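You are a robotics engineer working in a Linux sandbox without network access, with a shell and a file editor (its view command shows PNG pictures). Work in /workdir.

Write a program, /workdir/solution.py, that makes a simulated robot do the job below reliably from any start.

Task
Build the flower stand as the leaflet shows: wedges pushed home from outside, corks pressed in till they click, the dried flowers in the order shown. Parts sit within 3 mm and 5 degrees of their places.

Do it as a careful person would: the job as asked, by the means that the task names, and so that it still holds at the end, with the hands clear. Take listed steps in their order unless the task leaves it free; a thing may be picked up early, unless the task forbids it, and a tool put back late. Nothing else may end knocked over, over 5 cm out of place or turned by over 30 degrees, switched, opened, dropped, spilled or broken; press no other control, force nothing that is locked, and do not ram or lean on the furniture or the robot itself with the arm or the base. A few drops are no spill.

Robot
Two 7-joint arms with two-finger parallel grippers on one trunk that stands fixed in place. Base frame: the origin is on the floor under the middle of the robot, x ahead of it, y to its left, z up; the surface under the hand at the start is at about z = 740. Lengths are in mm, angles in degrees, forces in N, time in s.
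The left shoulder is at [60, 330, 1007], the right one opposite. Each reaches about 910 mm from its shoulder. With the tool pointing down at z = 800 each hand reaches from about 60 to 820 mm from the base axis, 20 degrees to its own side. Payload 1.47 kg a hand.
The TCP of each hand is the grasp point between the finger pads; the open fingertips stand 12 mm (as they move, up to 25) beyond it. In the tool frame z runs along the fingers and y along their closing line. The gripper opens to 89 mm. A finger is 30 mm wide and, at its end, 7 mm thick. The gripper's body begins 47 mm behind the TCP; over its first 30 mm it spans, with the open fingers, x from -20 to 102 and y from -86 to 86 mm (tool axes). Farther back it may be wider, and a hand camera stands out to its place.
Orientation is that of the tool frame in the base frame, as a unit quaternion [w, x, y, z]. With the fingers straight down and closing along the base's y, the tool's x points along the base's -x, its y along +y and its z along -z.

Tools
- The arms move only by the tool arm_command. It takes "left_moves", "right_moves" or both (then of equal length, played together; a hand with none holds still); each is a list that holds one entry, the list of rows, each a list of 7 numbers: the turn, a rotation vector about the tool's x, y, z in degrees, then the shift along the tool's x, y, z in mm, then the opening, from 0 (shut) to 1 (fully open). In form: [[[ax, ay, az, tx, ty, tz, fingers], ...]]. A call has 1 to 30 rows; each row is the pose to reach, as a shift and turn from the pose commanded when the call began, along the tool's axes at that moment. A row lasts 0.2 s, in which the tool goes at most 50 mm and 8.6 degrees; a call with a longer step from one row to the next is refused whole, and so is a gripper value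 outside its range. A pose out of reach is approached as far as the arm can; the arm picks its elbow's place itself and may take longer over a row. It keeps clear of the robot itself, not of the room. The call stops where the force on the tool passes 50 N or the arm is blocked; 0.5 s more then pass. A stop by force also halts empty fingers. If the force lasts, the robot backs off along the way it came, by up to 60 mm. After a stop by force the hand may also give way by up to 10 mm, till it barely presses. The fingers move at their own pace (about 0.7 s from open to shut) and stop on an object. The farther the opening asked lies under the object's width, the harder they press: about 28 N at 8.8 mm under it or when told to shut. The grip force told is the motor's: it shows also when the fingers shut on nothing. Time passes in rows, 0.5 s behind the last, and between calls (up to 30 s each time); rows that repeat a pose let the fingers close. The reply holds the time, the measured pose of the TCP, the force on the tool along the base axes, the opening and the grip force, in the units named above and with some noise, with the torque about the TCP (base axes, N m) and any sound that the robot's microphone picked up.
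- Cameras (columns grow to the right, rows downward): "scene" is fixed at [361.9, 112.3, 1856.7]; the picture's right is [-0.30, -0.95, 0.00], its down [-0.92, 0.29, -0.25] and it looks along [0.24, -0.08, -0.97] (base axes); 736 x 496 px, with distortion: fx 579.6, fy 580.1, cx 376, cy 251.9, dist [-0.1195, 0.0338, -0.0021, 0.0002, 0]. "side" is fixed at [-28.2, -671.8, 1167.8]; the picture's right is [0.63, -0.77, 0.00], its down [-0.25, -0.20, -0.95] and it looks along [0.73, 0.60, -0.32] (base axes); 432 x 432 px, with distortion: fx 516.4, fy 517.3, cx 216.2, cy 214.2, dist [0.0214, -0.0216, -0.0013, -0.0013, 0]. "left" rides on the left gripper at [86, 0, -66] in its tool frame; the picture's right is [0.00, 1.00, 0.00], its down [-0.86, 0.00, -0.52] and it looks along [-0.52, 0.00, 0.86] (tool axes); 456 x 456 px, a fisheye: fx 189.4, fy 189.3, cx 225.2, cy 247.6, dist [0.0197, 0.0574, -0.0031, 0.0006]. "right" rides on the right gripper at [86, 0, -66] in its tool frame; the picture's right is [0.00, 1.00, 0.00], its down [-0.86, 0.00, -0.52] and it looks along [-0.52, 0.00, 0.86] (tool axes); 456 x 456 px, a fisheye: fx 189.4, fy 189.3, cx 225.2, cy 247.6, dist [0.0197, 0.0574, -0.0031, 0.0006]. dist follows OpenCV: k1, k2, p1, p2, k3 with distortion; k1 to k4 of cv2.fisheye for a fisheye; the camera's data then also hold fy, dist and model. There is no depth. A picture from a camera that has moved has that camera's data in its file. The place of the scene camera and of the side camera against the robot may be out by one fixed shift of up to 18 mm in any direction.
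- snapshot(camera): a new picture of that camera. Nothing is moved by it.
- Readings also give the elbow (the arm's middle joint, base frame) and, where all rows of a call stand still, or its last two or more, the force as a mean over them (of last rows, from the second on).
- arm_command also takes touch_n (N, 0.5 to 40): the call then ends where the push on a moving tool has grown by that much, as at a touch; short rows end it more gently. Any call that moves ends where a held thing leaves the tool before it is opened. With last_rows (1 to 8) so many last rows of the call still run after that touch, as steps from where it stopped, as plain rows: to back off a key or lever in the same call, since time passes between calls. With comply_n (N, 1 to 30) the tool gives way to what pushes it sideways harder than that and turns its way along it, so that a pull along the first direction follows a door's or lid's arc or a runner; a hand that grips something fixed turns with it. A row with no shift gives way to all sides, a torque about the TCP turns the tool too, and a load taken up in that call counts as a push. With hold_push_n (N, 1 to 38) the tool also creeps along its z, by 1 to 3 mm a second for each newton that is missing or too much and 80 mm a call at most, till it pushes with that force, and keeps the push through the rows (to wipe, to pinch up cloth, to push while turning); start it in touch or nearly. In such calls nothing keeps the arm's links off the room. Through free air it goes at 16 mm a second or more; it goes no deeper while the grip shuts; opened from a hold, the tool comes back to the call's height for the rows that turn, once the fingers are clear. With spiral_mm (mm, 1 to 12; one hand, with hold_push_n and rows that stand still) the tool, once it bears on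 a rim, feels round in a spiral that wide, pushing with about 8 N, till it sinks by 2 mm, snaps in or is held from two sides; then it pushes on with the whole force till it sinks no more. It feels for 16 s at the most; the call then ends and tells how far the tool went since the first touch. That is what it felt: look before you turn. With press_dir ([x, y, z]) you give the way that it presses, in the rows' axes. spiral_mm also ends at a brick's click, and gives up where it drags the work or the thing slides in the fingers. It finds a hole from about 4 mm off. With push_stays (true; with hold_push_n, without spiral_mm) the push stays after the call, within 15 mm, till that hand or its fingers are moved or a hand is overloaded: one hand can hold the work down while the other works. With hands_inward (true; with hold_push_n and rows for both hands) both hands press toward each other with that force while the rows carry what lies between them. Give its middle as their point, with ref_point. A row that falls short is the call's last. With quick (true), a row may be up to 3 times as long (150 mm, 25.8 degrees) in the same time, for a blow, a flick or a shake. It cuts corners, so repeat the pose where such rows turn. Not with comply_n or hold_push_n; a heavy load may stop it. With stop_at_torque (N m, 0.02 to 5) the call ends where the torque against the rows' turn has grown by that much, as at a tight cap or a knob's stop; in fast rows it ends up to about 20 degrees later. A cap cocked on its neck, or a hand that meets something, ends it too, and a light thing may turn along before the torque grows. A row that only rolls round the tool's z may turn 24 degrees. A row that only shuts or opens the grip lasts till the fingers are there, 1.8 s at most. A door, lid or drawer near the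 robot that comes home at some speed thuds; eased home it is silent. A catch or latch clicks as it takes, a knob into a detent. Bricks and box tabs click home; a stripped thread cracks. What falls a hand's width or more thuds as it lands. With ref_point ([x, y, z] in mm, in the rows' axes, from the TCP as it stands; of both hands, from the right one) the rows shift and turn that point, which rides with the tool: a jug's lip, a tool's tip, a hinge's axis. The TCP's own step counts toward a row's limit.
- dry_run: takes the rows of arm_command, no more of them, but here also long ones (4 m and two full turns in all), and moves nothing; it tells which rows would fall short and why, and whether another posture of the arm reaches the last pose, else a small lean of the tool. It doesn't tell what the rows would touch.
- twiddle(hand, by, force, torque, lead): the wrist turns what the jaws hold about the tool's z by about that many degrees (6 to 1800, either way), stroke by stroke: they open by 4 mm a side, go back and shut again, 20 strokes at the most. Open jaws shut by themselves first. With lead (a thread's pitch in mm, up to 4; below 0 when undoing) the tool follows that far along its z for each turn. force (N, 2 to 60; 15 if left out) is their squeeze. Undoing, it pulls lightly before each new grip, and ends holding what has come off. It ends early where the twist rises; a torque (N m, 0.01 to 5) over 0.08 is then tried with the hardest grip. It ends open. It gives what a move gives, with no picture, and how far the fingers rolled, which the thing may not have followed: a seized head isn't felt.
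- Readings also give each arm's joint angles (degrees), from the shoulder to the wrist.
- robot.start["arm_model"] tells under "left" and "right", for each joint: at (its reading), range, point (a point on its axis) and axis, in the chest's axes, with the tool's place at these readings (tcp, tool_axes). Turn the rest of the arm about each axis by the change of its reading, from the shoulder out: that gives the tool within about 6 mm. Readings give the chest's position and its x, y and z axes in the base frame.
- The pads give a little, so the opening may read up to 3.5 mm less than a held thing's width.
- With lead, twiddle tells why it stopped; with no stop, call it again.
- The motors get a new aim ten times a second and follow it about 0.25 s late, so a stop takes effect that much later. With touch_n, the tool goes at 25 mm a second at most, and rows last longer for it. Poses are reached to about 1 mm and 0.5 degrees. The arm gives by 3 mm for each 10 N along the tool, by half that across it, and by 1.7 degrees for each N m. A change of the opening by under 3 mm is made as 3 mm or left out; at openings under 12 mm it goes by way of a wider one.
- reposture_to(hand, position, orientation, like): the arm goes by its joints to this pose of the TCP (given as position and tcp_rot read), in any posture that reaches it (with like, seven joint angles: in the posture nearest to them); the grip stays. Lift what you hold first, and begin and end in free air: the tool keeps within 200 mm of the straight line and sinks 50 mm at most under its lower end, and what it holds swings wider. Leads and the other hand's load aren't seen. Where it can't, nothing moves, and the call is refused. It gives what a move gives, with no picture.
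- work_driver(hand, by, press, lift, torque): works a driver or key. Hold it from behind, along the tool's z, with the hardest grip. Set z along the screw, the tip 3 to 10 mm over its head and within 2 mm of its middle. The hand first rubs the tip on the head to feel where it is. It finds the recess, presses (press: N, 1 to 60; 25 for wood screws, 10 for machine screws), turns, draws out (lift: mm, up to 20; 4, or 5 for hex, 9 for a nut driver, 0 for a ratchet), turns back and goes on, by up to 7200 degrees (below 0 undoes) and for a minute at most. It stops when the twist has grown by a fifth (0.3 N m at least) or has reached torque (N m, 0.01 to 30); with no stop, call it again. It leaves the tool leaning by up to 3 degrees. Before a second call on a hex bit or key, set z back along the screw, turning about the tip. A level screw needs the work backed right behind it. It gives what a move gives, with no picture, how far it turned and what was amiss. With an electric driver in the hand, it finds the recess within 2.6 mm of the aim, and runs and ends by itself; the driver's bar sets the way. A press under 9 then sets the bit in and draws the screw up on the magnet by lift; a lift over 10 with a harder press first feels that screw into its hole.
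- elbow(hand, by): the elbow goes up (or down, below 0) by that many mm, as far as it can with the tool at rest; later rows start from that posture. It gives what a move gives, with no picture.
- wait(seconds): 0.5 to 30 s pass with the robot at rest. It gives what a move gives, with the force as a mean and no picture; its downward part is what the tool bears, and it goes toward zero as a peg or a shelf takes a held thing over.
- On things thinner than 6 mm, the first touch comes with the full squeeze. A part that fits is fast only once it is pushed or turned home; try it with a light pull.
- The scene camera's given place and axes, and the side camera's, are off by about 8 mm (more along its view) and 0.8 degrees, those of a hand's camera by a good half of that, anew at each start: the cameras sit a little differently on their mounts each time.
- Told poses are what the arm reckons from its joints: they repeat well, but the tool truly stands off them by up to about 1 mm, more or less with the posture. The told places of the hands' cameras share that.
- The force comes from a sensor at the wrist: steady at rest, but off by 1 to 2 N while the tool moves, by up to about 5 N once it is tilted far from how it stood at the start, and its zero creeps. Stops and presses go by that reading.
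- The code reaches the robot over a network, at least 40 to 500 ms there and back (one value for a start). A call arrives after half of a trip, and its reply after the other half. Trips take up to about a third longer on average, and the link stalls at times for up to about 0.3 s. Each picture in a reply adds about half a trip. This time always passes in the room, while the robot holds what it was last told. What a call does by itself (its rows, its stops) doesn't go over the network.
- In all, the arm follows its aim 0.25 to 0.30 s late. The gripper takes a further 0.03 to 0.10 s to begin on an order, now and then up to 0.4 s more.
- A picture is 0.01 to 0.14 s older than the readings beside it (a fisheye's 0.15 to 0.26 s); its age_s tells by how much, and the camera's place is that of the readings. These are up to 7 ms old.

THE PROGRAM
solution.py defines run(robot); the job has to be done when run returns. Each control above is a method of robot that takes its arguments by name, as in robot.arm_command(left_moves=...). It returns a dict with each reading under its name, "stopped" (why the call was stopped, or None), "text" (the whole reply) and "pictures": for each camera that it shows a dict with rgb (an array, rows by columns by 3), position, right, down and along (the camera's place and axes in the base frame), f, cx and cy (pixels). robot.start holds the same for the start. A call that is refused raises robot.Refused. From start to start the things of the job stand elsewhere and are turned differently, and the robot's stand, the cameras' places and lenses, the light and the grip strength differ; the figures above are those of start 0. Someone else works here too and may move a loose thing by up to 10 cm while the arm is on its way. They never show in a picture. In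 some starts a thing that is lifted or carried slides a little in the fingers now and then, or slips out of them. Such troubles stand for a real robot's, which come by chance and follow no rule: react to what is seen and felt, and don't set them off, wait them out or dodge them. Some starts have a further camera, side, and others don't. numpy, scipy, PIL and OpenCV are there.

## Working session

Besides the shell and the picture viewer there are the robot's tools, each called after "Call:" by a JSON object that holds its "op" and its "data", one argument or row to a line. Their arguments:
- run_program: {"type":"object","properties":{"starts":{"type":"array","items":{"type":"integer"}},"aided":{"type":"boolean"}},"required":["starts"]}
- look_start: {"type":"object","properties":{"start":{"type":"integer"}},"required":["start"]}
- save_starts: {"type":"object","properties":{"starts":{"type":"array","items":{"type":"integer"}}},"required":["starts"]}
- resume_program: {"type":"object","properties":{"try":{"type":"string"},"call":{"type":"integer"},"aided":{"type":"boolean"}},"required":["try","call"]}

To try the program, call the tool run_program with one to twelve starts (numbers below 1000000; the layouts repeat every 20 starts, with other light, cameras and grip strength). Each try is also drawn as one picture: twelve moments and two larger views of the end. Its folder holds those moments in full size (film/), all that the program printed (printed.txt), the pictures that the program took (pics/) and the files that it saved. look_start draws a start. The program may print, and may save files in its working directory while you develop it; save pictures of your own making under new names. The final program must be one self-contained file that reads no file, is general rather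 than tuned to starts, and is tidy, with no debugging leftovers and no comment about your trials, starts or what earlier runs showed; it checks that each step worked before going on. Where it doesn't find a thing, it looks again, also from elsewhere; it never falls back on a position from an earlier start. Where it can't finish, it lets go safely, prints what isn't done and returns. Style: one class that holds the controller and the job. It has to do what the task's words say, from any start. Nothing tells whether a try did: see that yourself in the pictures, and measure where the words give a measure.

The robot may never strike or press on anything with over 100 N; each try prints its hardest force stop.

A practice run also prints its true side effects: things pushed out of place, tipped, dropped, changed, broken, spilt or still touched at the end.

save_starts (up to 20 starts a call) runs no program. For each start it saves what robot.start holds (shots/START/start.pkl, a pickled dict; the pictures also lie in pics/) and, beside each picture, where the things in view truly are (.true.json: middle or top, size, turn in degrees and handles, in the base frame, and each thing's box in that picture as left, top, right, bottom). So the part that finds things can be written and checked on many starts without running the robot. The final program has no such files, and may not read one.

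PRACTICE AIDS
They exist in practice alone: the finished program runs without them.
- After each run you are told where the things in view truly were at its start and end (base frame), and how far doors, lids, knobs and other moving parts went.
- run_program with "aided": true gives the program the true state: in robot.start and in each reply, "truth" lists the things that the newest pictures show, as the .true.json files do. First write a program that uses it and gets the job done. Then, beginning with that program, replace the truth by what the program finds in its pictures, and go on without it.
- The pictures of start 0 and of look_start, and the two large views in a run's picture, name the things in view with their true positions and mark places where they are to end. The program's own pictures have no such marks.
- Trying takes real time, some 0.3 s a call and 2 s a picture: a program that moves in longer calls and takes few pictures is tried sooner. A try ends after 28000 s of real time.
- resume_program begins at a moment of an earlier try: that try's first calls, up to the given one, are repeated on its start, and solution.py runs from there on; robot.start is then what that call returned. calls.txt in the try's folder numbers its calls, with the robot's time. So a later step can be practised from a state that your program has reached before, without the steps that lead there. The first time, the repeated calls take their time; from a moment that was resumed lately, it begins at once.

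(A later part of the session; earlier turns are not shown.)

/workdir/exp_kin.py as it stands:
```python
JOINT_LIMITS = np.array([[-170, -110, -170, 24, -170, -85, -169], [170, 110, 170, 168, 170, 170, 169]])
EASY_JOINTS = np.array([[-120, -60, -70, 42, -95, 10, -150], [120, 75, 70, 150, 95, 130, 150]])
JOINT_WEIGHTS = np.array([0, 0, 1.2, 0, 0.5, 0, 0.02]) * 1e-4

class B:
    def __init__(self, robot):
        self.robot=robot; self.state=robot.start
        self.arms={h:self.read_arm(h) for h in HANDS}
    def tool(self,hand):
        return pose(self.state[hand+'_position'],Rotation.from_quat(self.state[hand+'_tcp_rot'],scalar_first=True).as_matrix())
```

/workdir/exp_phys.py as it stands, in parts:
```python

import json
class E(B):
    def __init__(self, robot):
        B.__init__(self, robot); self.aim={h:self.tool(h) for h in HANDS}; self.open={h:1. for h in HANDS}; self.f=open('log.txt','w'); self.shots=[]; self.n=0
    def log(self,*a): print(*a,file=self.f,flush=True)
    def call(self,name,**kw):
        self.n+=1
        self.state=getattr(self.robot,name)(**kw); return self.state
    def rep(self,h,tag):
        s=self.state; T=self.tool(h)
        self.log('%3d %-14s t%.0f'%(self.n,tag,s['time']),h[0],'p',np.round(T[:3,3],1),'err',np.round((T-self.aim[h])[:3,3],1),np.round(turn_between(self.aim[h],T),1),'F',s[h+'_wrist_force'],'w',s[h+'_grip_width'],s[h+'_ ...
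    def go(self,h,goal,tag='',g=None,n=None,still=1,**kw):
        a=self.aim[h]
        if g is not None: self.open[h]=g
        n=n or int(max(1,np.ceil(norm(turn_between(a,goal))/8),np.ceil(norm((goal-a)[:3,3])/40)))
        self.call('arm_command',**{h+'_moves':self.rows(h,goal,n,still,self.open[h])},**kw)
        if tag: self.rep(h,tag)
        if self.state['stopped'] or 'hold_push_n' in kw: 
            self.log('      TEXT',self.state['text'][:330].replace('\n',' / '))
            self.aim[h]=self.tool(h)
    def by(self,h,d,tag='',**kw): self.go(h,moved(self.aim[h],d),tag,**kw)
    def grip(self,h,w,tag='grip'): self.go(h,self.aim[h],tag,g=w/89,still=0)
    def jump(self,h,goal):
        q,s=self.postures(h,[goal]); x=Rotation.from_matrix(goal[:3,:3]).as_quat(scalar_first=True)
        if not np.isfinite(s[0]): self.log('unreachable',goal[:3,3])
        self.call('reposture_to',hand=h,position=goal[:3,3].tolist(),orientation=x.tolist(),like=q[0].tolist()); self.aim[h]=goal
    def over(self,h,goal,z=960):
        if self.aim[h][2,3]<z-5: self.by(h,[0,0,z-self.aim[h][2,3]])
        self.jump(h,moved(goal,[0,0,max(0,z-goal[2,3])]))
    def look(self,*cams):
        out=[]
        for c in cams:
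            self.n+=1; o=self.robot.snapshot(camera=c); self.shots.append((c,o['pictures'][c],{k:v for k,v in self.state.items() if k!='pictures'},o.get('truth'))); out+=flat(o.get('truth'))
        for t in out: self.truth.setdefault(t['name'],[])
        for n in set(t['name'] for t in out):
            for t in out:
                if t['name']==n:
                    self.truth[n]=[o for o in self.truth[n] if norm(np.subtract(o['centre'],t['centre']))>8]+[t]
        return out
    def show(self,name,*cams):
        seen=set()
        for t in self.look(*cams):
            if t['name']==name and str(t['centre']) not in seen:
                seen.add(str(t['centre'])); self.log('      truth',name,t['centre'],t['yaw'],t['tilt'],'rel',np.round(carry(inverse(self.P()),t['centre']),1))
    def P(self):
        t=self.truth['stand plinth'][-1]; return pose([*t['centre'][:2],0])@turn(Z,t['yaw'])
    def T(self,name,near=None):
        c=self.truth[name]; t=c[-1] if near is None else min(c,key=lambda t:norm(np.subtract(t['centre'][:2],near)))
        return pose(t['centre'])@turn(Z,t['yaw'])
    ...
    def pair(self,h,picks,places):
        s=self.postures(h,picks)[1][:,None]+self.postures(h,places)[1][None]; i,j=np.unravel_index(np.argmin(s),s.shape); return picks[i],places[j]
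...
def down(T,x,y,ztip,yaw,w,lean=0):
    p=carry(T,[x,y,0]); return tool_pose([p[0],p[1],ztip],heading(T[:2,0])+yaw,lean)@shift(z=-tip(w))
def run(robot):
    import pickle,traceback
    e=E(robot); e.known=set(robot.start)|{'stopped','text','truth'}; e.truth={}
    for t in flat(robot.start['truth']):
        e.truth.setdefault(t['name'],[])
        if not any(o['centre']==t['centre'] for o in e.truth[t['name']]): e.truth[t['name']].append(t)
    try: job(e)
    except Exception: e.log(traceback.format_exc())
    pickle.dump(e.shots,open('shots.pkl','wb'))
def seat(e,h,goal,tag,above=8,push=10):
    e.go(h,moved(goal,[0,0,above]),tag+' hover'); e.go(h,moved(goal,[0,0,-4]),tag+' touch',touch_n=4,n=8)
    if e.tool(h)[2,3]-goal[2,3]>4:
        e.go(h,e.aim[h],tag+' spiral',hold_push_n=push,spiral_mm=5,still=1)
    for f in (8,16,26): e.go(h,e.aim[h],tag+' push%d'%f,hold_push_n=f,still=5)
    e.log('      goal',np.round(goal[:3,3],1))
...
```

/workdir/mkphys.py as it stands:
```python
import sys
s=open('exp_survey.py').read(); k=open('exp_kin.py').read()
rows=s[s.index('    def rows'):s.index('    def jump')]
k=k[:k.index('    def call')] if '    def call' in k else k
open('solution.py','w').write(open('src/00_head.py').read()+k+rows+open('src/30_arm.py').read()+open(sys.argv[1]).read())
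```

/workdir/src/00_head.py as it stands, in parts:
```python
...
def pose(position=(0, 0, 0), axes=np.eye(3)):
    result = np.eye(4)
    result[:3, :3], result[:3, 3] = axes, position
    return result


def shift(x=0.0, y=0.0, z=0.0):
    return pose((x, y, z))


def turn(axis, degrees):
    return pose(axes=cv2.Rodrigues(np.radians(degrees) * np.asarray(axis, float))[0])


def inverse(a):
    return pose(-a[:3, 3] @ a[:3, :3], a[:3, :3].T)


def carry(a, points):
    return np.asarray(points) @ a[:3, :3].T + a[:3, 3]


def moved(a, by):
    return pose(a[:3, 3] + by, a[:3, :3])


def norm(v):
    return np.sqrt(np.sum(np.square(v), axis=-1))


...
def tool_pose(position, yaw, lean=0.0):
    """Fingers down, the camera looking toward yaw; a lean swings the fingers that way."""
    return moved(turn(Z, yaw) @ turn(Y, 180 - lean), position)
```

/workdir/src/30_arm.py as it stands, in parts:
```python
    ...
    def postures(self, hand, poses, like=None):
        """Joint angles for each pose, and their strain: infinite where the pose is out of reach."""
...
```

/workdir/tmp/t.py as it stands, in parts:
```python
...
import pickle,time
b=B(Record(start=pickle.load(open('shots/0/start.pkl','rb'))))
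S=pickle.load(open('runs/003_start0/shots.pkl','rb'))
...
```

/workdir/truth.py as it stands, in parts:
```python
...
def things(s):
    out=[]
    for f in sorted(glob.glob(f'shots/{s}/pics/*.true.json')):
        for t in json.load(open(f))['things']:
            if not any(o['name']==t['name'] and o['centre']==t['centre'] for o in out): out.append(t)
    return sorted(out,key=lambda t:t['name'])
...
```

```bash
cd /workdir; grep -h "  3 grip" runs/006_start*/log.txt | cut -c1-60; python3 - <<'E'
s=open('exp_phys.py').read()
s=s[:s.index('def seat(')]
s=s.replace("""        self.state=getattr(self.robot,name)(**kw); return self.state""","""        t=time.time(); t0=self.state['time']; self.state=getattr(self.robot,name)(**kw); self.times.append((name,round(self.state['time']-t0,1),round(time.time()-t,1))); return self.state""")
s=s.replace("import json","import json,time").replace("self.n=0","self.n=0; self.times=[]")
s=s.replace("self.n+=1; o=self.robot.snapshot(camera=c);","self.n+=1; t=time.time(); o=self.robot.snapshot(camera=c); self.times.append((c,0,round(time.time()-t,1)));")
s=s.replace("s['stopped'] or '',{k:v for k,v in s.items() if k not in self.known})","(s['stopped'] or '')[16:],{k:v for k,v in s.items() if k not in self.known and 'mean' not in k and 'allow' not in k and 'stopped' not in k} or '')")
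s=s.replace("""            self.log('      TEXT',self.state['text'][:330].replace('\\n',' / '))
            self.aim[h]=self.tool(h)""","""            F=np.array(self.state[h+'_wrist_force']); self.aim[h]=moved(self.tool(h),-F*[.2,.2,.55])""")
s=s.replace("""        if self.aim[h][2,3]<z-5: self.by(h,[0,0,z-self.aim[h][2,3]])
        self.jump(h,moved(goal,[0,0,max(0,z-goal[2,3])]))""","""        def top(T):
            for zz in range(int(z),int(T[2,3]),-10):
                U=moved(T,[0,0,zz-T[2,3]])
                if self.postures(h,[U])[1][0]<8: return U
            return T
        U=top(self.aim[h])
        if U is not self.aim[h]: self.go(h,U,still=0)
        self.jump(h,top(goal))""")
s=s.replace("    pickle.dump(e.shots","    e.log(e.times)\n    pickle.dump(e.shots")
s+='''
def push(e,h,tag,fs,**kw):
    for f in fs: e.go(h,e.aim[h],tag+' push%d'%f,hold_push_n=f,still=4,**kw)
def pull(e,h,by=8):
    a=e.tool(h); e.go(h,moved(a,[0,0,by]),'pull',n=2,still=2); e.go(h,a,'back',n=2,still=1)
def job(e):
    (jobA if norm(np.array(STARTS)-e.state['left_position']).min()<1 else jobB)(e)
def jobA(e):
    h='left'
    e.jump('right',tool_pose([380,-330,1080],180-40))
    for k,near in enumerate([(601,281),(739,157)]):
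        S=e.T('stepped post',near); P=e.P(); zb=S[2,3]-54
        pick,place=e.pair(h,[down(S,0,0,zb+80,a,16) for a in (90,-90)],[down(P,104*(1-2*k),18,746+80,a,16) for a in (-90,)])
        e.open[h]=.45; e.over(h,pick); e.go(h,pick,'post at'); e.grip(h,0); e.over(h,place,950)
        e.go(h,moved(place,[0,0,20])); e.look(h); d=e.T('stepped post',place[:2,3])[:3,3]-place[:3,3]; d[2]=0
        if norm(d)<4: place=moved(place,-d)
        e.go(h,moved(place,[0,0,-2]),'post touch',touch_n=5,n=5)
        if e.tool(h)[2,3]-place[2,3]>4: e.go(h,e.aim[h],'spiral',hold_push_n=6,spiral_mm=3,still=1)
        if k==0:
            a=e.tool(h); goal=pose([530,-50,a[2,3]])@turn(Z,96)@pose(axes=a[:3,:3]); e.go(h,goal,'drag',n=14,still=2)
        else: push(e,h,'post',(10,)); pull(e,h); push(e,h,'post',(30,)); pull(e,h)
        e.grip(h,40); e.by(h,[0,0,100]); e.show('stepped post',h)
    for name,z in (('dark rail',782),('pale rail',820)):
        S=e.T(name); P=e.P()
        pick,place=e.pair(h,[down(S,0,0,757.5,a,48) for a in (0,180)],[down(P,0,18,z+1.5,a,48) for a in (0,180)])
        e.open[h]=.72; e.over(h,pick); e.go(h,pick,'rail at'); e.grip(h,0); e.over(h,place,930)
        e.go(h,moved(place,[0,0,858-z]),'hover'); e.show(name,h); d=e.T(name)[:3,3]-place[:3,3]; d[2]=0
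        if norm(d)<4: place=moved(place,-d)
        e.go(h,moved(place,[0,0,-3]),'touch',touch_n=6,n=8)
        for _ in range(2):
            if e.tool(h)[2,3]-place[2,3]>4: e.go(h,e.aim[h],'spiral',hold_push_n=10,spiral_mm=3,still=1)
        push(e,h,name,(20,)); pull(e,h,6)
        e.grip(h,64); e.by(h,[0,0,100]); e.show(name,h)
    e.over(h,tool_pose([380,330,1080],180+40),1080)
    h='right'
    for k,near in enumerate([(500,-188),(457,-296)]):
        S=e.T('wedge',near); P=e.P(); zb=S[2,3]-10; s=1-2*k
        W=P@shift(s*107,18,0)@turn(Z,180*k); opts=[(down(S,23,0,zb+9.5,a,6),down(W,23,0,830+9.5,a,6)) for a in (0,180)]
        pick,place=min(opts,key=lambda o:e.postures(h,o)[1].sum()); out=W[:3,0]
        e.open[h]=.25; e.over(h,pick,930); e.go(h,pick,'wedge at'); e.grip(h,0); e.over(h,moved(place,out*28),930)
        e.go(h,moved(place,out*28+Z*1),'wedge hover'); e.show('wedge',h); d=carry(inverse(W),e.T('wedge',place[:2,3])[:3,3])
        if abs(d[1])<4: e.by(h,-W[:3,1]*d[1])
        for _ in range(3): e.by(h,-out*10,'wedge in',touch_n=3,n=2,still=1)
        e.show('wedge',h)
        e.grip(h,22); e.by(h,[0,0,30]); e.open[h]=.7; e.look(h); P=e.P(); W=P@shift(s*107,18,0)@turn(Z,180*k)
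        pin=min([down(W,9,0,842,a,32) for a in (90,-90)],key=lambda o:e.postures(h,[o])[1][0])
        e.go(h,moved(pin,[0,0,30])); e.go(h,pin,'pinch at')
        for w in (36,30,0): e.grip(h,w,'pinch%d'%w)
        e.grip(h,50); e.by(h,[0,0,60]); e.show('wedge',h)
def jobB(e):
    h='right'; e.jump('left',tool_pose([380,330,1080],180+40))
    S=pose(e.T('glass tube',(529,-336))[:3,3]); zb=S[2,3]-46; H=pose(e.T('slate sign')[:3,3]+[135,-28,0])
    pick=down(S,0,0,zb+72,90,25); place=down(H,0,0,748+72,35,25)
    e.open[h]=.5; e.over(h,pick); e.go(h,pick,'tube at'); e.grip(h,0); e.over(h,place,960); e.go(h,moved(place,[0,0,55])); e.go(h,moved(place,[0,0,-3]),'touch',touch_n=5,n=6)
    e.grip(h,42); e.by(h,[0,0,70]); e.show('glass tube',h); H=pose(e.T('glass tube',H[:2,3])[:3,3]); top=H[2,3]+46
    S=pose(e.T('slate sign')[:3,3]+[65,28,0]); pick=down(S,0,0,763,90,30); place=down(H,0,0,top+1,35,30)
    e.open[h]=.52; e.over(h,pick,930); e.go(h,moved(pick,[0,0,20])); e.look(h); e.go(h,moved(pick,[0,0,-8]),'cork at',touch_n=3,n=4); e.by(h,[0,0,3]); e.grip(h,0); e.look(h); e.over(h,place,930)
    e.go(h,moved(place,[0,0,18]),'hover'); e.look(h); e.go(h,moved(place,[0,0,-3]),'touch',touch_n=4,n=5); e.look(h); push(e,h,'held cork',(8,)); e.go(h,e.tool(h))
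    e.grip(h,46); e.by(h,[0,0,25]); e.look(h); e.grip(h,0); e.by(h,[0,0,-25],'touch top',touch_n=3,n=5)
    push(e,h,'cork',(8,14,20,26,32,38))
    e.go(h,moved(e.tool(h),[0,0,50]),g=.35); e.look(h)
    name='billy button stem'; S=pose(e.T(name)[:3,3])
    pick=down(S,0,0,835,180,3,-55)@shift(z=9); place=down(H,0,0,835,180,3,-55)@shift(z=9)
    e.over(h,pick@shift(z=-50),980); e.go(h,pick@shift(z=-50)); e.look(h); e.go(h,pick,'stem at'); e.grip(h,0); e.look(h)
    e.by(h,[0,0,115]); e.show(name,h); e.go(h,moved(place,[0,0,115]),'hover'); e.show(name,h); e.go(h,moved(place,[0,0,42]),'down',touch_n=2,n=8); e.show(name,h)
    e.grip(h,30); e.go(h,e.aim[h]@shift(z=-60)); e.show(name,h)
    P=e.P(); S=e.T('slate sign')
    pick,place=min([(down(S,0,0,764,a,4),down(P,0,-38,770,a,4)) for a in (0,180)],key=lambda o:e.postures(h,o)[1].sum())
    e.open[h]=.25; e.over(h,pick,980); e.go(h,pick,'sign at'); e.grip(h,0); e.over(h,place,940)
    e.go(h,moved(place,[0,0,12]),'hover'); e.show('slate sign',h); d=e.T('slate sign')[:3,3]-place[:3,3]; d[2]=0
    if norm(d)<4: place=moved(place,-d)
    e.go(h,moved(place,[0,0,-8]),'touch',touch_n=4,n=5)
    if e.tool(h)[2,3]-place[2,3]>4: e.go(h,e.aim[h],'spiral',hold_push_n=6,spiral_mm=3,still=1)
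    push(e,h,'sign',(10,20)); pull(e,h,4)
    e.grip(h,22); e.by(h,[0,0,80]); e.show('slate sign',h)
'''
import re,glob
st=[[float(v) for v in re.search(r'  3 grip.*?p \[(.*?)\]',open(f).read()).group(1).split()] for f in glob.glob('runs/006_start*/log.txt')]
s+='STARTS=%r\n'%st
open('exp_phys.py','w').write(s)
E
python3 mkphys.py exp_phys.py; cat > tmp/mockphys.py <<'E'
import sys,pickle,os,copy; sys.path.insert(0,'/workdir'); import numpy as np, solution as S, truth
from scipy.spatial.transform import Rotation as R
st=pickle.load(open('shots/0/start.pkl','rb')); tr=truth.things(0); st['truth']=tr
if sys.argv[1]=='B': S.STARTS=[[0,0,0]]
class M:
    start=st
    def __init__(s): s.s=dict(st); s.b=S.B(s); s.b.state=s.s; s.t=0
    def set(s,h,T):
        q,c=s.b.postures(h,[T])
        if not c[0]<6: print('BAD',h,np.round(T[:3,3]),np.round(q[0]),c)
        s.s[h+'_position']=T[:3,3].tolist(); s.s[h+'_tcp_rot']=R.from_matrix(T[:3,:3]).as_quat(scalar_first=True).tolist()
    def reposture_to(s,hand,position,orientation,like): s.set(hand,S.pose(position,R.from_quat(orientation,scalar_first=True).as_matrix())); s.s['time']+=2.5; return dict(s.s,stopped=None)
    def arm_command(s,**kw):
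        for h in S.HANDS:
            if h+'_moves' in kw:
                rows=np.array(kw[h+'_moves'][0]); assert len(rows)<=30; d=np.diff(np.r_[np.zeros((1,7)),rows],axis=0); assert S.norm(d[:,:3]).max()<8.6 and S.norm(d[:,3:6]).max()<50
                r=rows[-1]; s.set(h,s.b.tool(h)@S.shift(*r[3:6])@S.turn(r[:3],1)); s.s['time']+=len(rows)*.2+.9
                if len(rows)==16 and S.norm(r[:3])>90:
                    for t in tr:
                        if t['name']=='stand plinth': t.update(centre=[514,54,751],yaw=-92)
        return dict(s.s,stopped=None)
    def snapshot(s,camera): return dict(pictures={camera:0},truth=copy.deepcopy(tr))
m=M(); os.chdir('tmp'); S.run(m); print(m.s['time']); print(''.join(l for l in open('log.txt') if 'Error' in l or 'File' in l or 'unreach' in l))
E
python3 tmp/mockphys.py A; python3 tmp/mockphys.py B
```

```text
  3 grip           t6 l p [ 364.9  142.  1133. ] err [0. 0. 
  3 grip           t6 l p [ 366.4  138.1 1110.5] err [0.  0.
  3 grip           t6 l p [ 372.5  119.4 1070.9] err [0. 0. 
BAD right [538. 211. 864.] [ 49.  74.  -0.  24.   0.  90. -39.] [inf]
BAD right [538. 211. 865.] [ 49.  74.  -0.  24.   0.  90. -39.] [inf]
158.39999999999998
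unreachable [537.50315537 211.27555973 864.13393895]

BAD right [ 647. -184.  873.] [ 72.  45. -66. 133. -23. -32.  61.] [9.21437684]
BAD right [ 688. -184.  844.] [ 58.  46. -51. 125. -12. -30.  48.] [8.40810055]
BAD right [ 688. -184.  844.] [ 58.  46. -51. 125. -12. -30.  48.] [8.40810055]
BAD right [ 516. -336.  959.] [  6. -14.  -7. 166.   1. -27.  -3.] [8.01772377]
BAD right [ 516. -336.  886.] [  9.   6. -12. 165.  -4. -46.   2.] [17.15155548]
BAD right [ 516. -336.  886.] [  9.   6. -12. 165.  -4. -46.   2.] [17.15155548]
BAD right [ 467. -336.  920.] [  7. -15.  -8. 168.   1. -36.  -3.] [inf]
98.39999999999999
```

```bash
cd /workdir; sed -i 's/pose(\[530,-50,a\[2,3\]\])/pose([525,-85,a[2,3]])/; s/\[1\]\[0\]<8: return U/[1][0]<20: return U/' exp_phys.py; python3 mkphys.py exp_phys.py; sed -i 's/centre=\[514,54,751\]/centre=[509,19,751]/' tmp/mockphys.py; python3 tmp/mockphys.py A
```

```text
158.59999999999997
```

Call:
{"op": "run_program", "data": {
  "starts": [0,20,40,60,80,100],
  "aided": true
}}

```text
start 0: the program ran to its end; ended at 208 s after 113 calls; force stops 0; side effects: none; picture: runs/007_start0/film.png
truly, at the start (base frame, mm): stand plinth middle [575.0, 46.0, 751.0], turned 174.0 degrees; slate sign middle [500.0, -270.0, 763.0], turned -90.0 degrees; stepped post middle [601.0, 281.0, 802.0], turned -136.0 degrees; stepped post middle [739.0, 157.0, 794.0], turned -156.0 degrees; dark rail middle [669.0, 417.0, 761.0], turned -19.0 degrees; pale rail middle [641.0, 337.0, 761.0], turned -19.0 degrees; wedge middle [500.0, -188.0, 758.0], turned 90.0 degrees; wedge middle [457.0, -296.0, 750.0], turned 78.0 degrees; glass tube middle [779.0, -112.0, 752.0], turned 127.0 degrees; glass tube middle [458.0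, -356.0, 786.0], turned 140.0 degrees; glass tube middle [529.0, -336.0, 794.0], turned 39.0 degrees; glass tube middle [530.0, -444.0, 753.0], turned 178.0 degrees; lavender stem middle [702.0, -296.0, 830.0], turned -90.0 degrees; billy button stem middle [701.0, -184.0, 819.0], turned -90.0 degrees; globe amaranth stem middle [701.0, -352.0, 820.0], turned -90.0 degrees; bunny tail stem middle [702.0, -240.0, 826.0], turned -90.0 degrees
truly, at the end (base frame, mm): stand plinth middle [503.0, 6.0, 751.0], turned -92.0 degrees; slate sign middle [500.0, -270.0, 763.0], turned -90.0 degrees; stepped post middle [517.0, -98.0, 800.0], turned -92.0 degrees; stepped post middle [525.0, 110.0, 800.0], turned -92.0 degrees; dark rail middle [521.0, 6.0, 787.0], turned -92.0 degrees; pale rail middle [521.0, 5.0, 825.0], turned -92.0 degrees; wedge middle [517.0, -103.0, 840.0], turned -92.0 degrees; wedge middle [487.0, 139.0, 743.0], turned -3.0 degrees; glass tube middle [779.0, -112.0, 752.0], turned 127.0 degrees; glass tube middle [458.0, -356.0, 786.0], turned 140.0 degrees; glass tube middle [529.0, -336.0, 794.0], turned 39.0 degrees; glass tube middle [530.0, -444.0, 753.0], turned 178.0 degrees; lavender stem middle [701.0, -296.0, 830.0], turned -90.0 degrees; billy button stem middle [701.0, -184.0, 819.0], turned -90.0 degrees; globe amaranth stem middle [701.0, -352.0, 820.0], turned -90.0 degrees; bunny tail stem middle [701.0, -240.0, 826.0], turned -90.0 degrees

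start 20: the program ran to its end; ended at 201 s after 111 calls; force stops 0; side effects: none; picture: runs/007_start20/film.png
truly, at the start (base frame, mm): stand plinth middle [575.0, 46.0, 751.0], turned 174.0 degrees; slate sign middle [500.0, -270.0, 763.0], turned -90.0 degrees; stepped post middle [601.0, 281.0, 802.0], turned -136.0 degrees; stepped post middle [739.0, 156.0, 794.0], turned -156.0 degrees; dark rail middle [669.0, 417.0, 761.0], turned -19.0 degrees; pale rail middle [641.0, 337.0, 761.0], turned -19.0 degrees; wedge middle [500.0, -188.0, 758.0], turned 90.0 degrees; wedge middle [457.0, -297.0, 750.0], turned 78.0 degrees; glass tube middle [779.0, -112.0, 752.0], turned 127.0 degrees; glass tube middle [458.0, -356.0, 786.0], turned 140.0 degrees; glass tube middle [529.0, -336.0, 794.0], turned 39.0 degrees; glass tube middle [530.0, -444.0, 753.0], turned 178.0 degrees; lavender stem middle [701.0, -297.0, 830.0], turned -90.0 degrees; billy button stem middle [701.0, -185.0, 819.0], turned -90.0 degrees; globe amaranth stem middle [701.0, -353.0, 820.0], turned -90.0 degrees; bunny tail stem middle [701.0, -241.0, 826.0], turned -90.0 degrees
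truly, at the end (base frame, mm): stand plinth middle [510.0, 22.0, 751.0], turned -91.0 degrees; slate sign middle [500.0, -270.0, 763.0], turned -90.0 degrees; stepped post middle [526.0, -81.0, 800.0], turned -91.0 degrees; stepped post middle [530.0, 126.0, 800.0], turned -91.0 degrees; dark rail middle [528.0, 22.0, 787.0], turned -91.0 degrees; pale rail middle [644.0, 337.0, 761.0], turned -19.0 degrees; wedge middle [526.0, -84.0, 840.0], turned -91.0 degrees; wedge middle [530.0, 129.0, 839.0], turned 89.0 degrees; glass tube middle [779.0, -112.0, 752.0], turned 127.0 degrees; glass tube middle [458.0, -356.0, 786.0], turned 140.0 degrees; glass tube middle [529.0, -336.0, 794.0], turned 39.0 degrees; glass tube middle [530.0, -444.0, 753.0], turned 178.0 degrees; lavender stem middle [701.0, -297.0, 830.0], turned -90.0 degrees; billy button stem middle [701.0, -185.0, 819.0], turned -90.0 degrees; globe amaranth stem middle [701.0, -353.0, 820.0], turned -90.0 degrees; bunny tail stem middle [701.0, -241.0, 826.0], turned -90.0 degrees

start 40: the program ran to its end; ended at 191 s after 112 calls; force stops 0; side effects: none; picture: runs/007_start40/film.png
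truly, at the start (base frame, mm): stand plinth middle [575.0, 46.0, 751.0], turned 174.0 degrees; slate sign middle [500.0, -270.0, 763.0], turned -90.0 degrees; stepped post middle [601.0, 281.0, 802.0], turned -136.0 degrees; stepped post middle [739.0, 157.0, 794.0], turned -156.0 degrees; dark rail middle [669.0, 417.0, 761.0], turned -19.0 degrees; pale rail middle [641.0, 337.0, 761.0], turned -19.0 degrees; wedge middle [500.0, -188.0, 758.0], turned 90.0 degrees; wedge middle [457.0, -296.0, 750.0], turned 78.0 degrees; glass tube middle [779.0, -112.0, 752.0], turned 127.0 degrees; glass tube middle [458.0, -356.0, 786.0], turned 140.0 degrees; glass tube middle [529.0, -336.0, 794.0], turned 39.0 degrees; glass tube middle [530.0, -444.0, 753.0], turned 178.0 degrees; lavender stem middle [702.0, -296.0, 830.0], turned -90.0 degrees; billy button stem middle [701.0, -184.0, 819.0], turned -90.0 degrees; globe amaranth stem middle [701.0, -352.0, 820.0], turned -90.0 degrees; bunny tail stem middle [702.0, -240.0, 826.0], turned -90.0 degrees
truly, at the end (base frame, mm): stand plinth middle [510.0, 9.0, 751.0], turned -92.0 degrees; slate sign middle [500.0, -270.0, 763.0], turned -90.0 degrees; stepped post middle [525.0, -95.0, 800.0], turned -92.0 degrees; stepped post middle [531.0, 113.0, 800.0], turned -92.0 degrees; dark rail middle [528.0, 9.0, 787.0], turned -92.0 degrees; pale rail middle [528.0, 8.0, 825.0], turned -92.0 degrees; wedge middle [525.0, -100.0, 840.0], turned -92.0 degrees; wedge middle [519.0, 145.0, 743.0], turned 46.0 degrees; glass tube middle [779.0, -112.0, 752.0], turned 127.0 degrees; glass tube middle [458.0, -356.0, 786.0], turned 140.0 degrees; glass tube middle [529.0, -336.0, 794.0], turned 39.0 degrees; glass tube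 middle [530.0, -444.0, 753.0], turned 178.0 degrees; lavender stem middle [701.0, -296.0, 830.0], turned -90.0 degrees; billy button stem middle [701.0, -184.0, 819.0], turned -90.0 degrees; globe amaranth stem middle [701.0, -352.0, 820.0], turned -90.0 degrees; bunny tail stem middle [701.0, -240.0, 826.0], turned -90.0 degrees

start 60: the program ran to its end; ended at 121 s after 73 calls; force stops 0; side effects: none; picture: runs/007_start60/film.png
truly, at the start (base frame, mm): stand plinth middle [575.0, 46.0, 751.0], turned 174.0 degrees; slate sign middle [500.0, -270.0, 763.0], turned -90.0 degrees; stepped post middle [601.0, 281.0, 802.0], turned -136.0 degrees; stepped post middle [739.0, 157.0, 794.0], turned -156.0 degrees; dark rail middle [669.0, 417.0, 761.0], turned -19.0 degrees; pale rail middle [641.0, 337.0, 761.0], turned -19.0 degrees; wedge middle [500.0, -188.0, 758.0], turned 90.0 degrees; wedge middle [457.0, -296.0, 750.0], turned 78.0 degrees; glass tube middle [779.0, -112.0, 752.0], turned 127.0 degrees; glass tube middle [458.0, -356.0, 786.0], turned 140.0 degrees; glass tube middle [529.0, -336.0, 794.0], turned 39.0 degrees; glass tube middle [530.0, -444.0, 753.0], turned 178.0 degrees; lavender stem middle [702.0, -296.0, 830.0], turned -90.0 degrees; billy button stem middle [701.0, -184.0, 819.0], turned -90.0 degrees; globe amaranth stem middle [701.0, -352.0, 820.0], turned -90.0 degrees; bunny tail stem middle [702.0, -240.0, 826.0], turned -90.0 degrees
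truly, at the end (base frame, mm): stand plinth middle [570.0, 46.0, 751.0], turned 174.0 degrees; slate sign middle [574.0, 84.0, 767.0], turned 174.0 degrees; stepped post middle [601.0, 281.0, 802.0], turned -136.0 degrees; stepped post middle [739.0, 157.0, 794.0], turned -156.0 degrees; dark rail middle [669.0, 417.0, 761.0], turned -19.0 degrees; pale rail middle [641.0, 337.0, 761.0], turned -19.0 degrees; wedge middle [499.0, -188.0, 758.0], turned 90.0 degrees; wedge middle [457.0, -296.0, 750.0], turned 78.0 degrees; glass tube middle [779.0, -112.0, 752.0], turned 127.0 degrees; glass tube middle [458.0, -356.0, 786.0], turned 140.0 degrees; glass tube middle [634.0, -298.0, 794.0], turned -17.0 degrees; glass tube middle [530.0, -444.0, 753.0], turned 178.0 degrees; lavender stem middle [701.0, -296.0, 830.0], turned -90.0 degrees; billy button stem middle [634.0, -298.0, 823.0], turned -101.0 degrees; globe amaranth stem middle [701.0, -352.0, 820.0], turned -90.0 degrees; bunny tail stem middle [701.0, -240.0, 826.0], turned -90.0 degrees

start 80: the program ran to its end; ended at 129 s after 73 calls; force stops 0; side effects: none; picture: runs/007_start80/film.png
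truly, at the start (base frame, mm): stand plinth middle [575.0, 46.0, 751.0], turned 174.0 degrees; slate sign middle [500.0, -270.0, 763.0], turned -90.0 degrees; stepped post middle [601.0, 281.0, 802.0], turned -136.0 degrees; stepped post middle [739.0, 156.0, 794.0], turned -156.0 degrees; dark rail middle [669.0, 417.0, 761.0], turned -19.0 degrees; pale rail middle [641.0, 337.0, 761.0], turned -19.0 degrees; wedge middle [500.0, -188.0, 758.0], turned 90.0 degrees; wedge middle [457.0, -297.0, 750.0], turned 78.0 degrees; glass tube middle [779.0, -112.0, 752.0], turned 127.0 degrees; glass tube middle [458.0, -356.0, 786.0], turned 140.0 degrees; glass tube middle [529.0, -336.0, 794.0], turned 39.0 degrees; glass tube middle [530.0, -444.0, 753.0], turned 178.0 degrees; lavender stem middle [701.0, -297.0, 830.0], turned -90.0 degrees; billy button stem middle [701.0, -185.0, 819.0], turned -90.0 degrees; globe amaranth stem middle [701.0, -353.0, 820.0], turned -90.0 degrees; bunny tail stem middle [701.0, -241.0, 826.0], turned -90.0 degrees
truly, at the end (base frame, mm): stand plinth middle [570.0, 45.0, 751.0], turned 174.0 degrees; slate sign middle [574.0, 83.0, 767.0], turned 174.0 degrees; stepped post middle [601.0, 281.0, 802.0], turned -136.0 degrees; stepped post middle [739.0, 156.0, 794.0], turned -156.0 degrees; dark rail middle [669.0, 417.0, 761.0], turned -19.0 degrees; pale rail middle [641.0, 337.0, 761.0], turned -19.0 degrees; wedge middle [499.0, -188.0, 758.0], turned 90.0 degrees; wedge middle [457.0, -297.0, 750.0], turned 78.0 degrees; glass tube middle [779.0, -112.0, 752.0], turned 127.0 degrees; glass tube middle [457.0, -356.0, 786.0], turned 140.0 degrees; glass tube middle [633.0, -298.0, 794.0], turned -17.0 degrees; glass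 tube middle [530.0, -444.0, 753.0], turned 178.0 degrees; lavender stem middle [700.0, -296.0, 830.0], turned -90.0 degrees; billy button stem middle [633.0, -298.0, 823.0], turned -83.0 degrees; globe amaranth stem middle [700.0, -352.0, 820.0], turned -90.0 degrees; bunny tail stem middle [700.0, -240.0, 826.0], turned -90.0 degrees

start 100: the program ran to its end; ended at 102 s after 72 calls; force stops 0; side effects: none; picture: runs/007_start100/film.png
truly, at the start (base frame, mm): stand plinth middle [575.0, 46.0, 751.0], turned 174.0 degrees; slate sign middle [500.0, -270.0, 763.0], turned -90.0 degrees; stepped post middle [601.0, 281.0, 802.0], turned -136.0 degrees; stepped post middle [739.0, 157.0, 794.0], turned -156.0 degrees; dark rail middle [669.0, 417.0, 761.0], turned -19.0 degrees; pale rail middle [641.0, 337.0, 761.0], turned -19.0 degrees; wedge middle [500.0, -188.0, 758.0], turned 90.0 degrees; wedge middle [457.0, -296.0, 750.0], turned 78.0 degrees; glass tube middle [779.0, -112.0, 752.0], turned 127.0 degrees; glass tube middle [458.0, -356.0, 786.0], turned 140.0 degrees; glass tube middle [529.0, -336.0, 794.0], turned 39.0 degrees; glass tube middle [530.0, -444.0, 753.0], turned 178.0 degrees; lavender stem middle [702.0, -296.0, 830.0], turned -90.0 degrees; billy button stem middle [701.0, -184.0, 819.0], turned -90.0 degrees; globe amaranth stem middle [701.0, -352.0, 820.0], turned -90.0 degrees; bunny tail stem middle [702.0, -240.0, 826.0], turned -90.0 degrees
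truly, at the end (base frame, mm): stand plinth middle [575.0, 45.0, 751.0], turned 174.0 degrees; slate sign middle [579.0, 83.0, 767.0], turned 174.0 degrees; stepped post middle [601.0, 281.0, 802.0], turned -136.0 degrees; stepped post middle [739.0, 157.0, 794.0], turned -156.0 degrees; dark rail middle [669.0, 417.0, 761.0], turned -19.0 degrees; pale rail middle [641.0, 337.0, 761.0], turned -19.0 degrees; wedge middle [498.0, -188.0, 758.0], turned 90.0 degrees; wedge middle [457.0, -296.0, 750.0], turned 78.0 degrees; glass tube middle [779.0, -112.0, 752.0], turned 127.0 degrees; glass tube middle [458.0, -356.0, 786.0], turned 140.0 degrees; glass tube middle [633.0, -298.0, 794.0], turned -16.0 degrees; glass tube middle [530.0, -444.0, 753.0], turned 178.0 degrees; lavender stem middle [700.0, -296.0, 830.0], turned -90.0 degrees; billy button stem middle [632.0, -298.0, 823.0], turned -86.0 degrees; globe amaranth stem middle [700.0, -352.0, 820.0], turned -90.0 degrees; bunny tail stem middle [699.0, -239.0, 826.0], turned -90.0 degrees
```

```bash
cd /workdir; f(){ grep -v "^\[(" $1 | sed 's/the force on the tool changed by as much as was asked.*got/TOUCH/; s/the commanded pose is now the measured one//; s/(left hand)://; s/(right hand)://; s/  */ /g; s/the left tool went since the first touch/went/; s/the right tool went since the first touch/went/' | cut -c1-210; }; f runs/007_start0/log.txt | grep -v "739.0, 157" ; python3 - <<'E'
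import glob,numpy as np
for f in sorted(glob.glob('runs/007_*/log.txt')):
    t=eval(open(f).read().strip().split('\n')[-1])
    print(f,{k:(sum(1 for x in t if x[0]==k),round(sum(x[1] for x in t if x[0]==k)),round(sum(x[2] for x in t if x[0]==k))) for k in set(x[0] for x in t)})
E
```

```text
 3 post at t9 l p [600.8 281.3 852.4] err [-0.2 0.3 -0.6] [ 0.1 -0.2 0. ] F [0.0, 0.0, 0.0] w 39.9 0.0 
 4 grip t10 l p [601. 281.3 852.7] err [ 0. 0.3 -0.3] [0.3 0. 0. ] F [0.2, 0.0, 0.4] w 16.0 27.5 
 9 post touch t18 l p [469.8 38.4 850.3] err [ 0.4 -0.5 1.3] [ 0.1 0.1 -0.2] F [-0.5, 0.7, 3.0] w 16.0 27.6 
 10 drag t22 l p [525.3 -85.2 849.8] err [ 0.3 -0.2 -0.5] [-0.2 0.2 -0.1] F [1.0, 0.1, -2.0] w 16.4 27.3 
 11 grip t23 l p [525.2 -85.2 849.9] err [ 0.2 -0.2 -0.4] [-0.2 0.2 -0.1] F [0.1, 0.1, 0.0] w 40.3 0.1 
 truth stepped post [523.0, -85.0, 800.0] -91.0 0 rel [103.4 17.6 800. ]
 16 post at t29 l p [738.9 156.9 844.8] err [-0.1 -0.1 -0.2] [-0. 0. -0.2] F [0.3, 0.1, 0.0] w 40.3 0.0 
 17 grip t30 l p [739. 156.9 844.9] err [ 0. -0.1 -0.1] [-0. 0. -0.2] F [0.2, 0.0, 0.1] w 16.0 27.3 
 22 post touch t37 l p [531. 122.3 867.1] err [ 0.8 -0.3 18.1] [0.1 0.2 0.1] F [0.2, 0.1, -0.1] w 16.0 27.5 TOUCH 
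 23 spiral t43 l p [531.2 124.9 850.3] err [ 0.2 2.6 -16.9] [-0.1 0.1 -0. ] F [0.1, 0.0, 0.4] w 16.0 27.8 it sank and bears again, or is held from two sides; {'went': [0.0, 2.7, -16.5]}
 24 post push10 t45 l p [531.7 124.6 850.3] err [ 0.5 -0.3 0.2] [ 0.1 -0.1 -0.1] F [-3.9, 1.8, 9.3] w 16.0 28.5 
 25 pull t46 l p [530.3 125.2 858.6] err [-1.4 0.6 0.3] [-0.2 0. -0. ] F [0.3, -0.1, -0.4] w 16.0 28.0 
 26 back t48 l p [530.5 125.3 850.4] err [-1.2 0.7 0.1] [-0.2 0. -0. ] F [0.2, -0.2, 0.2] w 16.0 28.1 
 27 post push30 t49 l p [534.1 124.6 848. ] err [ 2.4 0. -2.3] [-0.3 1. -0. ] F [-5.8, 4.0, 24.6] w 16.0 28.0 
 28 pull t51 l p [529.8 125.9 853. ] err [-4.3 1.3 -3. ] [ 0.2 -0.8 0.1] F [0.4, 0.0, -0.2] w 16.0 27.7 
 29 back t52 l p [529.8 126.1 848.3] err [-4.3 1.5 0.3] [ 0.2 -0.9 0. ] F [-2.2, 1.2, 5.7] w 16.0 28.4 
 30 grip t54 l p [529.7 126.1 848.3] err [-4.4 1.5 0.3] [ 0.2 -0.9 0. ] F [0.2, -0.1, 0.0] w 40.3 0.0 
 truth stepped post [520.0, -82.0, 800.0] -91.0 0 rel [104.7 16.8 800. ]
 truth stepped post [525.0, 126.0, 800.0] -92.0 0 rel [-103.3 18.2 800. ]
 35 rail at t62 l p [669.5 417. 780.7] err [0.5 0. 0.3] [-0.1 0. -0.1] F [-0.1, -0.1, -0.2] w 64.5 0.1 
 36 grip t64 l p [669.6 417. 780.6] err [0.6 0. 0.2] [-0.1 0. -0.1] F [0.1, 0.0, -0.2] w 48.1 28.0 
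 39 hover t70 l p [523.5 22.7 882.1] err [ 0.5 0. -0.3] [ 0.1 0.1 -0. ] F [0.3, -0.1, -0.6] w 48.1 27.9 
 truth dark rail [524.0, 23.0, 863.0] -91.0 0 rel [-3.00e-01 1.90e+01 8.63e+02]
 41 touch t71 l p [522.9 22.6 878.1] err [ 0.9 0.2 74.7] [ 0.1 0.1 -0. ] F [0.1, -0.2, -0.6] w 48.1 28.0 TOUCH 
 42 spiral t93 l p [524.9 18.7 805.8] err [ 2. -3.9 -72.6] [ 0.2 -0. 0.8] F [3.4, 1.6, 6.2] w 48.1 28.1 {'went': [1.4, -3.7, -0.7]}
 43 dark rail push20 t95 l p [525. 18.5 805.7] err [0.8 0.1 3.3] [ 0.2 -0. -0.2] F [-3.7, 7.1, 19.8] w 48.1 27.6 
 44 pull t96 l p [520.6 19. 810.2] err [-4.4 0.5 -1.5] [-0.5 -0.2 -0.5] F [0.7, 0.1, -0.7] w 48.1 28.1 
 45 back t98 l p [521. 18.8 805.7] err [-4. 0.3 0. ] [-0.4 -0.1 -0.5] F [0.2, 0.8, 2.1] w 48.1 28.3 
 46 grip t99 l p [519.9 19.3 804.7] err [-5.1 0.8 -1. ] [-0.4 -0.1 -0.5] F [0.2, 0.2, -0.2] w 63.6 0.1 
 truth dark rail [521.0, 20.0, 787.0] -91.0 0 rel [7.00e-01 1.70e+01 7.87e+02]
 51 rail at t105 l p [641.1 337. 779.6] err [ 0.1 0. -0.8] [-0.2 -0.2 0. ] F [0.3, 0.1, -0.1] w 63.6 0.1 
 52 grip t106 l p [641.5 336.9 780.8] err [ 0.5 -0.1 0.4] [-0. -0.1 -0.1] F [0.0, 0.0, -0.1] w 48.1 28.0 
 55 hover t111 l p [522. 21.1 882.5] err [0. 0.4 0.1] [0. 0. 0.1] F [0.3, 0.1, -0.6] w 48.1 28.0 
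 truth pale rail [522.0, 21.0, 863.0] -91.0 0 rel [-3.00e-01 1.80e+01 8.63e+02]
 57 touch t112 l p [521.8 21. 878.1] err [-0.2 0.6 36.7] [-0.1 -0.1 -0. ] F [0.1, -0.1, -1.1] w 48.1 28.5 TOUCH 
 58 spiral t132 l p [520.6 19.6 845. ] err [ -1.2 -1.4 -33.7] [0.6 0.6 1.6] F [1.8, -1.9, 6.2] w 48.1 27.7 {'went': [-1.7, -0.5, 0.3]}
 59 pale rail push20 t133 l p [521.6 18.9 844.1] err [ 1.4 -1.1 2.5] [ 0.2 -0.2 -0.6] F [-2.2, 2.6, 19.4] w 48.1 27.7 
 60 pull t135 l p [518.1 21.7 846.6] err [-3.5 2.8 -3.5] [-0.4 -0.2 0. ] F [0.9, -0.5, 0.7] w 48.1 27.6 
 61 back t136 l p [520.1 20.9 844.7] err [-1.5 2. 0.6] [0. 0. 0.] F [3.1, -0.9, 4.3] w 48.1 28.2 
 62 grip t138 l p [520.1 20.9 844.5] err [-1.5 2. 0.4] [ 0.2 -0. 0. ] F [0.0, 0.1, -0.1] w 63.6 0.1 
 truth pale rail [521.0, 21.0, 825.0] -92.0 0 rel [ -1.6 17. 825. ]
 68 wedge at t148 r p [ 500.1 -165.1 782.2] err [ 0.1 -0.1 0.1] [0. 0.2 0.2] F [0.1, 0.0, -0.1] w 21.6 0.1 
 69 grip t149 r p [ 500. -165.2 782.3] err [ 0. -0.2 0.2] [0. 0.2 0.2] F [0.0, -0.1, -0.1] w 6.3 27.3 
 72 wedge hover t156 r p [ 516.9 -138.3 865.4] err [0.4 0.2 0.3] [ 0.1 -0.1 0.3] F [0.2, 0.3, 0.1] w 6.3 27.0 
 truth wedge [517.0, -116.0, 841.0] -92.0 1 rel [135.5 17.7 841. ]
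 truth wedge [457.0, -296.0, 750.0] 78.0 0 rel [317.4 -35.9 750. ]
 75 wedge in t158 r p [ 517.4 -128.3 865.4] err [0.3 0.2 0.3] [ 0.1 -0.1 0.3] F [0.2, -0.1, 0.0] w 6.1 27.2 
 76 wedge in t159 r p [ 517.9 -118. 865.3] err [0.5 0.6 0.2] [ 0.2 -0.1 0.3] F [0.2, -0.1, 0.1] w 6.1 27.1 
 77 wedge in t161 r p [ 517.8 -108.6 865. ] err [ 0. -0. -0.1] [ 0.2 -0.1 0.3] F [0.1, -0.2, 0.1] w 6.1 27.7 
 truth wedge [518.0, -86.0, 841.0] -92.0 1 rel [105.4 17.7 841. ]
 truth wedge [457.0, -296.0, 750.0] 78.0 0 rel [317.4 -35.9 750. ]
 79 grip t162 r p [ 517.7 -108.7 865. ] err [-0.1 -0.1 -0.1] [ 0.1 -0.1 0.3] F [0.2, 0.0, 0.2] w 22.1 0.0 
 83 pinch at t168 r p [517.8 -96.8 866.9] err [-0.1 -0.2 0.4] [ 0.1 -0.1 -0.2] F [0.3, 0.4, -0.2] w 61.9 0.0 
 84 pinch36 t169 r p [517.8 -96.7 867. ] err [-0.1 -0.1 0.5] [ 0.1 -0.1 -0.2] F [0.3, 0.6, 0.2] w 35.9 0.2 
 85 pinch30 t170 r p [517.9 -96. 867. ] err [-0. 0.6 0.5] [ 0.2 -0.1 -0.2] F [0.2, 2.0, 0.7] w 30.4 0.0 
 86 pinch0 t175 r p [518. -95.6 866.9] err [0.1 1. 0.4] [ 0.3 -0.1 -0.3] F [0.4, 2.3, 2.6] w 30.0 28.0 
 87 grip t177 r p [517.9 -96.6 866.6] err [-0. -0. 0.1] [-0. -0.2 0.2] F [-0.1, 0.2, 0.1] w 49.6 0.0 
 truth wedge [518.0, -89.0, 840.0] -92.0 0 rel [108.4 17.8 840. ]
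 truth wedge [457.0, -296.0, 750.0] 78.0 0 rel [317.4 -35.9 750. ]
 92 wedge at t183 r p [ 461.6 -273.4 774.2] err [-0.2 0.1 0.1] [-0. -0.2 -0.2] F [0.3, -0.3, 0.5] w 21.6 0.1 
 93 grip t184 r p [ 461.5 -273.4 774.1] err [-0.3 0.1 -0. ] [-0. -0.2 -0.2] F [0.2, -0.4, 0.4] w 6.3 27.4 
 96 wedge hover t190 r p [527.5 177.1 865.4] err [-0. -0.2 0.3] [0.1 0.1 0.3] F [0.1, 0.1, -0.1] w 6.3 27.6 
 truth wedge [518.0, -88.0, 840.0] -92.0 0 rel [107.4 17.8 840. ]
 truth wedge [526.0, 154.0, 841.0] 88.0 1 rel [-134.7 17.3 841. ]
 99 wedge in t192 r p [527.2 167.7 865.4] err [-0.6 0.4 0.3] [0.1 0.2 0.1] F [-0.3, 2.4, 1.3] w 6.1 26.7 
100 wedge in t194 r p [527.9 157.6 865.4] err [0.4 0.3 0.3] [0.1 0.2 0.3] F [0.4, 2.0, -0.1] w 6.1 27.2 
101 wedge in t195 r p [527.5 147.8 865.3] err [0.4 0.5 0.2] [0.1 0.2 0.3] F [0.2, 2.2, 1.2] w 6.1 27.8 
 truth wedge [515.0, -114.0, 841.0] -93.0 0 rel [112.5 16.9 841. ]
 truth wedge [526.0, 124.0, 841.0] 88.0 1 rel [-125.8 19.6 841. ]
103 grip t196 r p [527.1 147.3 864.6] err [-0. 0. -0.5] [0.1 0.2 0.3] F [0.2, 0.0, -0.1] w 22.1 0.1 
107 pinch at t202 r p [524. 114. 865.9] err [-0. -0.3 -0.6] [ 0.1 0.1 -0.1] F [0.0, 0.1, 0.4] w 61.9 0.0 
108 pinch36 t203 r p [524. 114. 866.1] err [-0. -0.3 -0.4] [ 0.1 0.1 -0.1] F [0.0, -0.1, 0.3] w 35.9 0.3 
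109 pinch30 t204 r p [524.1 113.8 866.1] err [ 0.1 -0.5 -0.4] [0.1 0.1 0.1] F [0.0, -0.4, 0.4] w 30.0 0.1 
110 pinch0 t205 r p [524.1 113.6 866.3] err [ 0.1 -0.7 -0.2] [-0.2 0.2 -0.1] F [1.4, -1.3, 0.4] w 16.4 27.8 
111 grip t206 r p [523.7 114.3 866.8] err [-0.3 -0. 0.3] [-0. -0.3 -0.1] F [0.1, 0.0, 0.4] w 50.0 0.0 
 truth wedge [517.0, -103.0, 840.0] -92.0 0 rel [108.4 17.8 840. ]
 truth wedge [487.0, 139.0, 743.0] -3.0 90 rel [-132.4 -20.6 743. ]
runs/007_start0/log.txt {'arm_command': (83, 170, 1236), 'reposture_to': (14, 38, 198), 'right': (8, 0, 18), 'left': (8, 0, 20)}
runs/007_start100/log.txt {'arm_command': (49, 75, 527), 'reposture_to': (8, 27, 138), 'right': (15, 0, 36)}
runs/007_start20/log.txt {'arm_command': (81, 163, 977), 'reposture_to': (14, 38, 188), 'right': (8, 0, 23), 'left': (8, 0, 22)}
runs/007_start40/log.txt {'arm_command': (82, 152, 1033), 'reposture_to': (14, 38, 206), 'right': (8, 0, 20), 'left': (8, 0, 23)}
runs/007_start60/log.txt {'arm_command': (50, 93, 632), 'reposture_to': (8, 28, 146), 'right': (15, 0, 50)}
runs/007_start80/log.txt {'arm_command': (50, 99, 607), 'reposture_to': (8, 29, 134), 'right': (15, 0, 51)}
```

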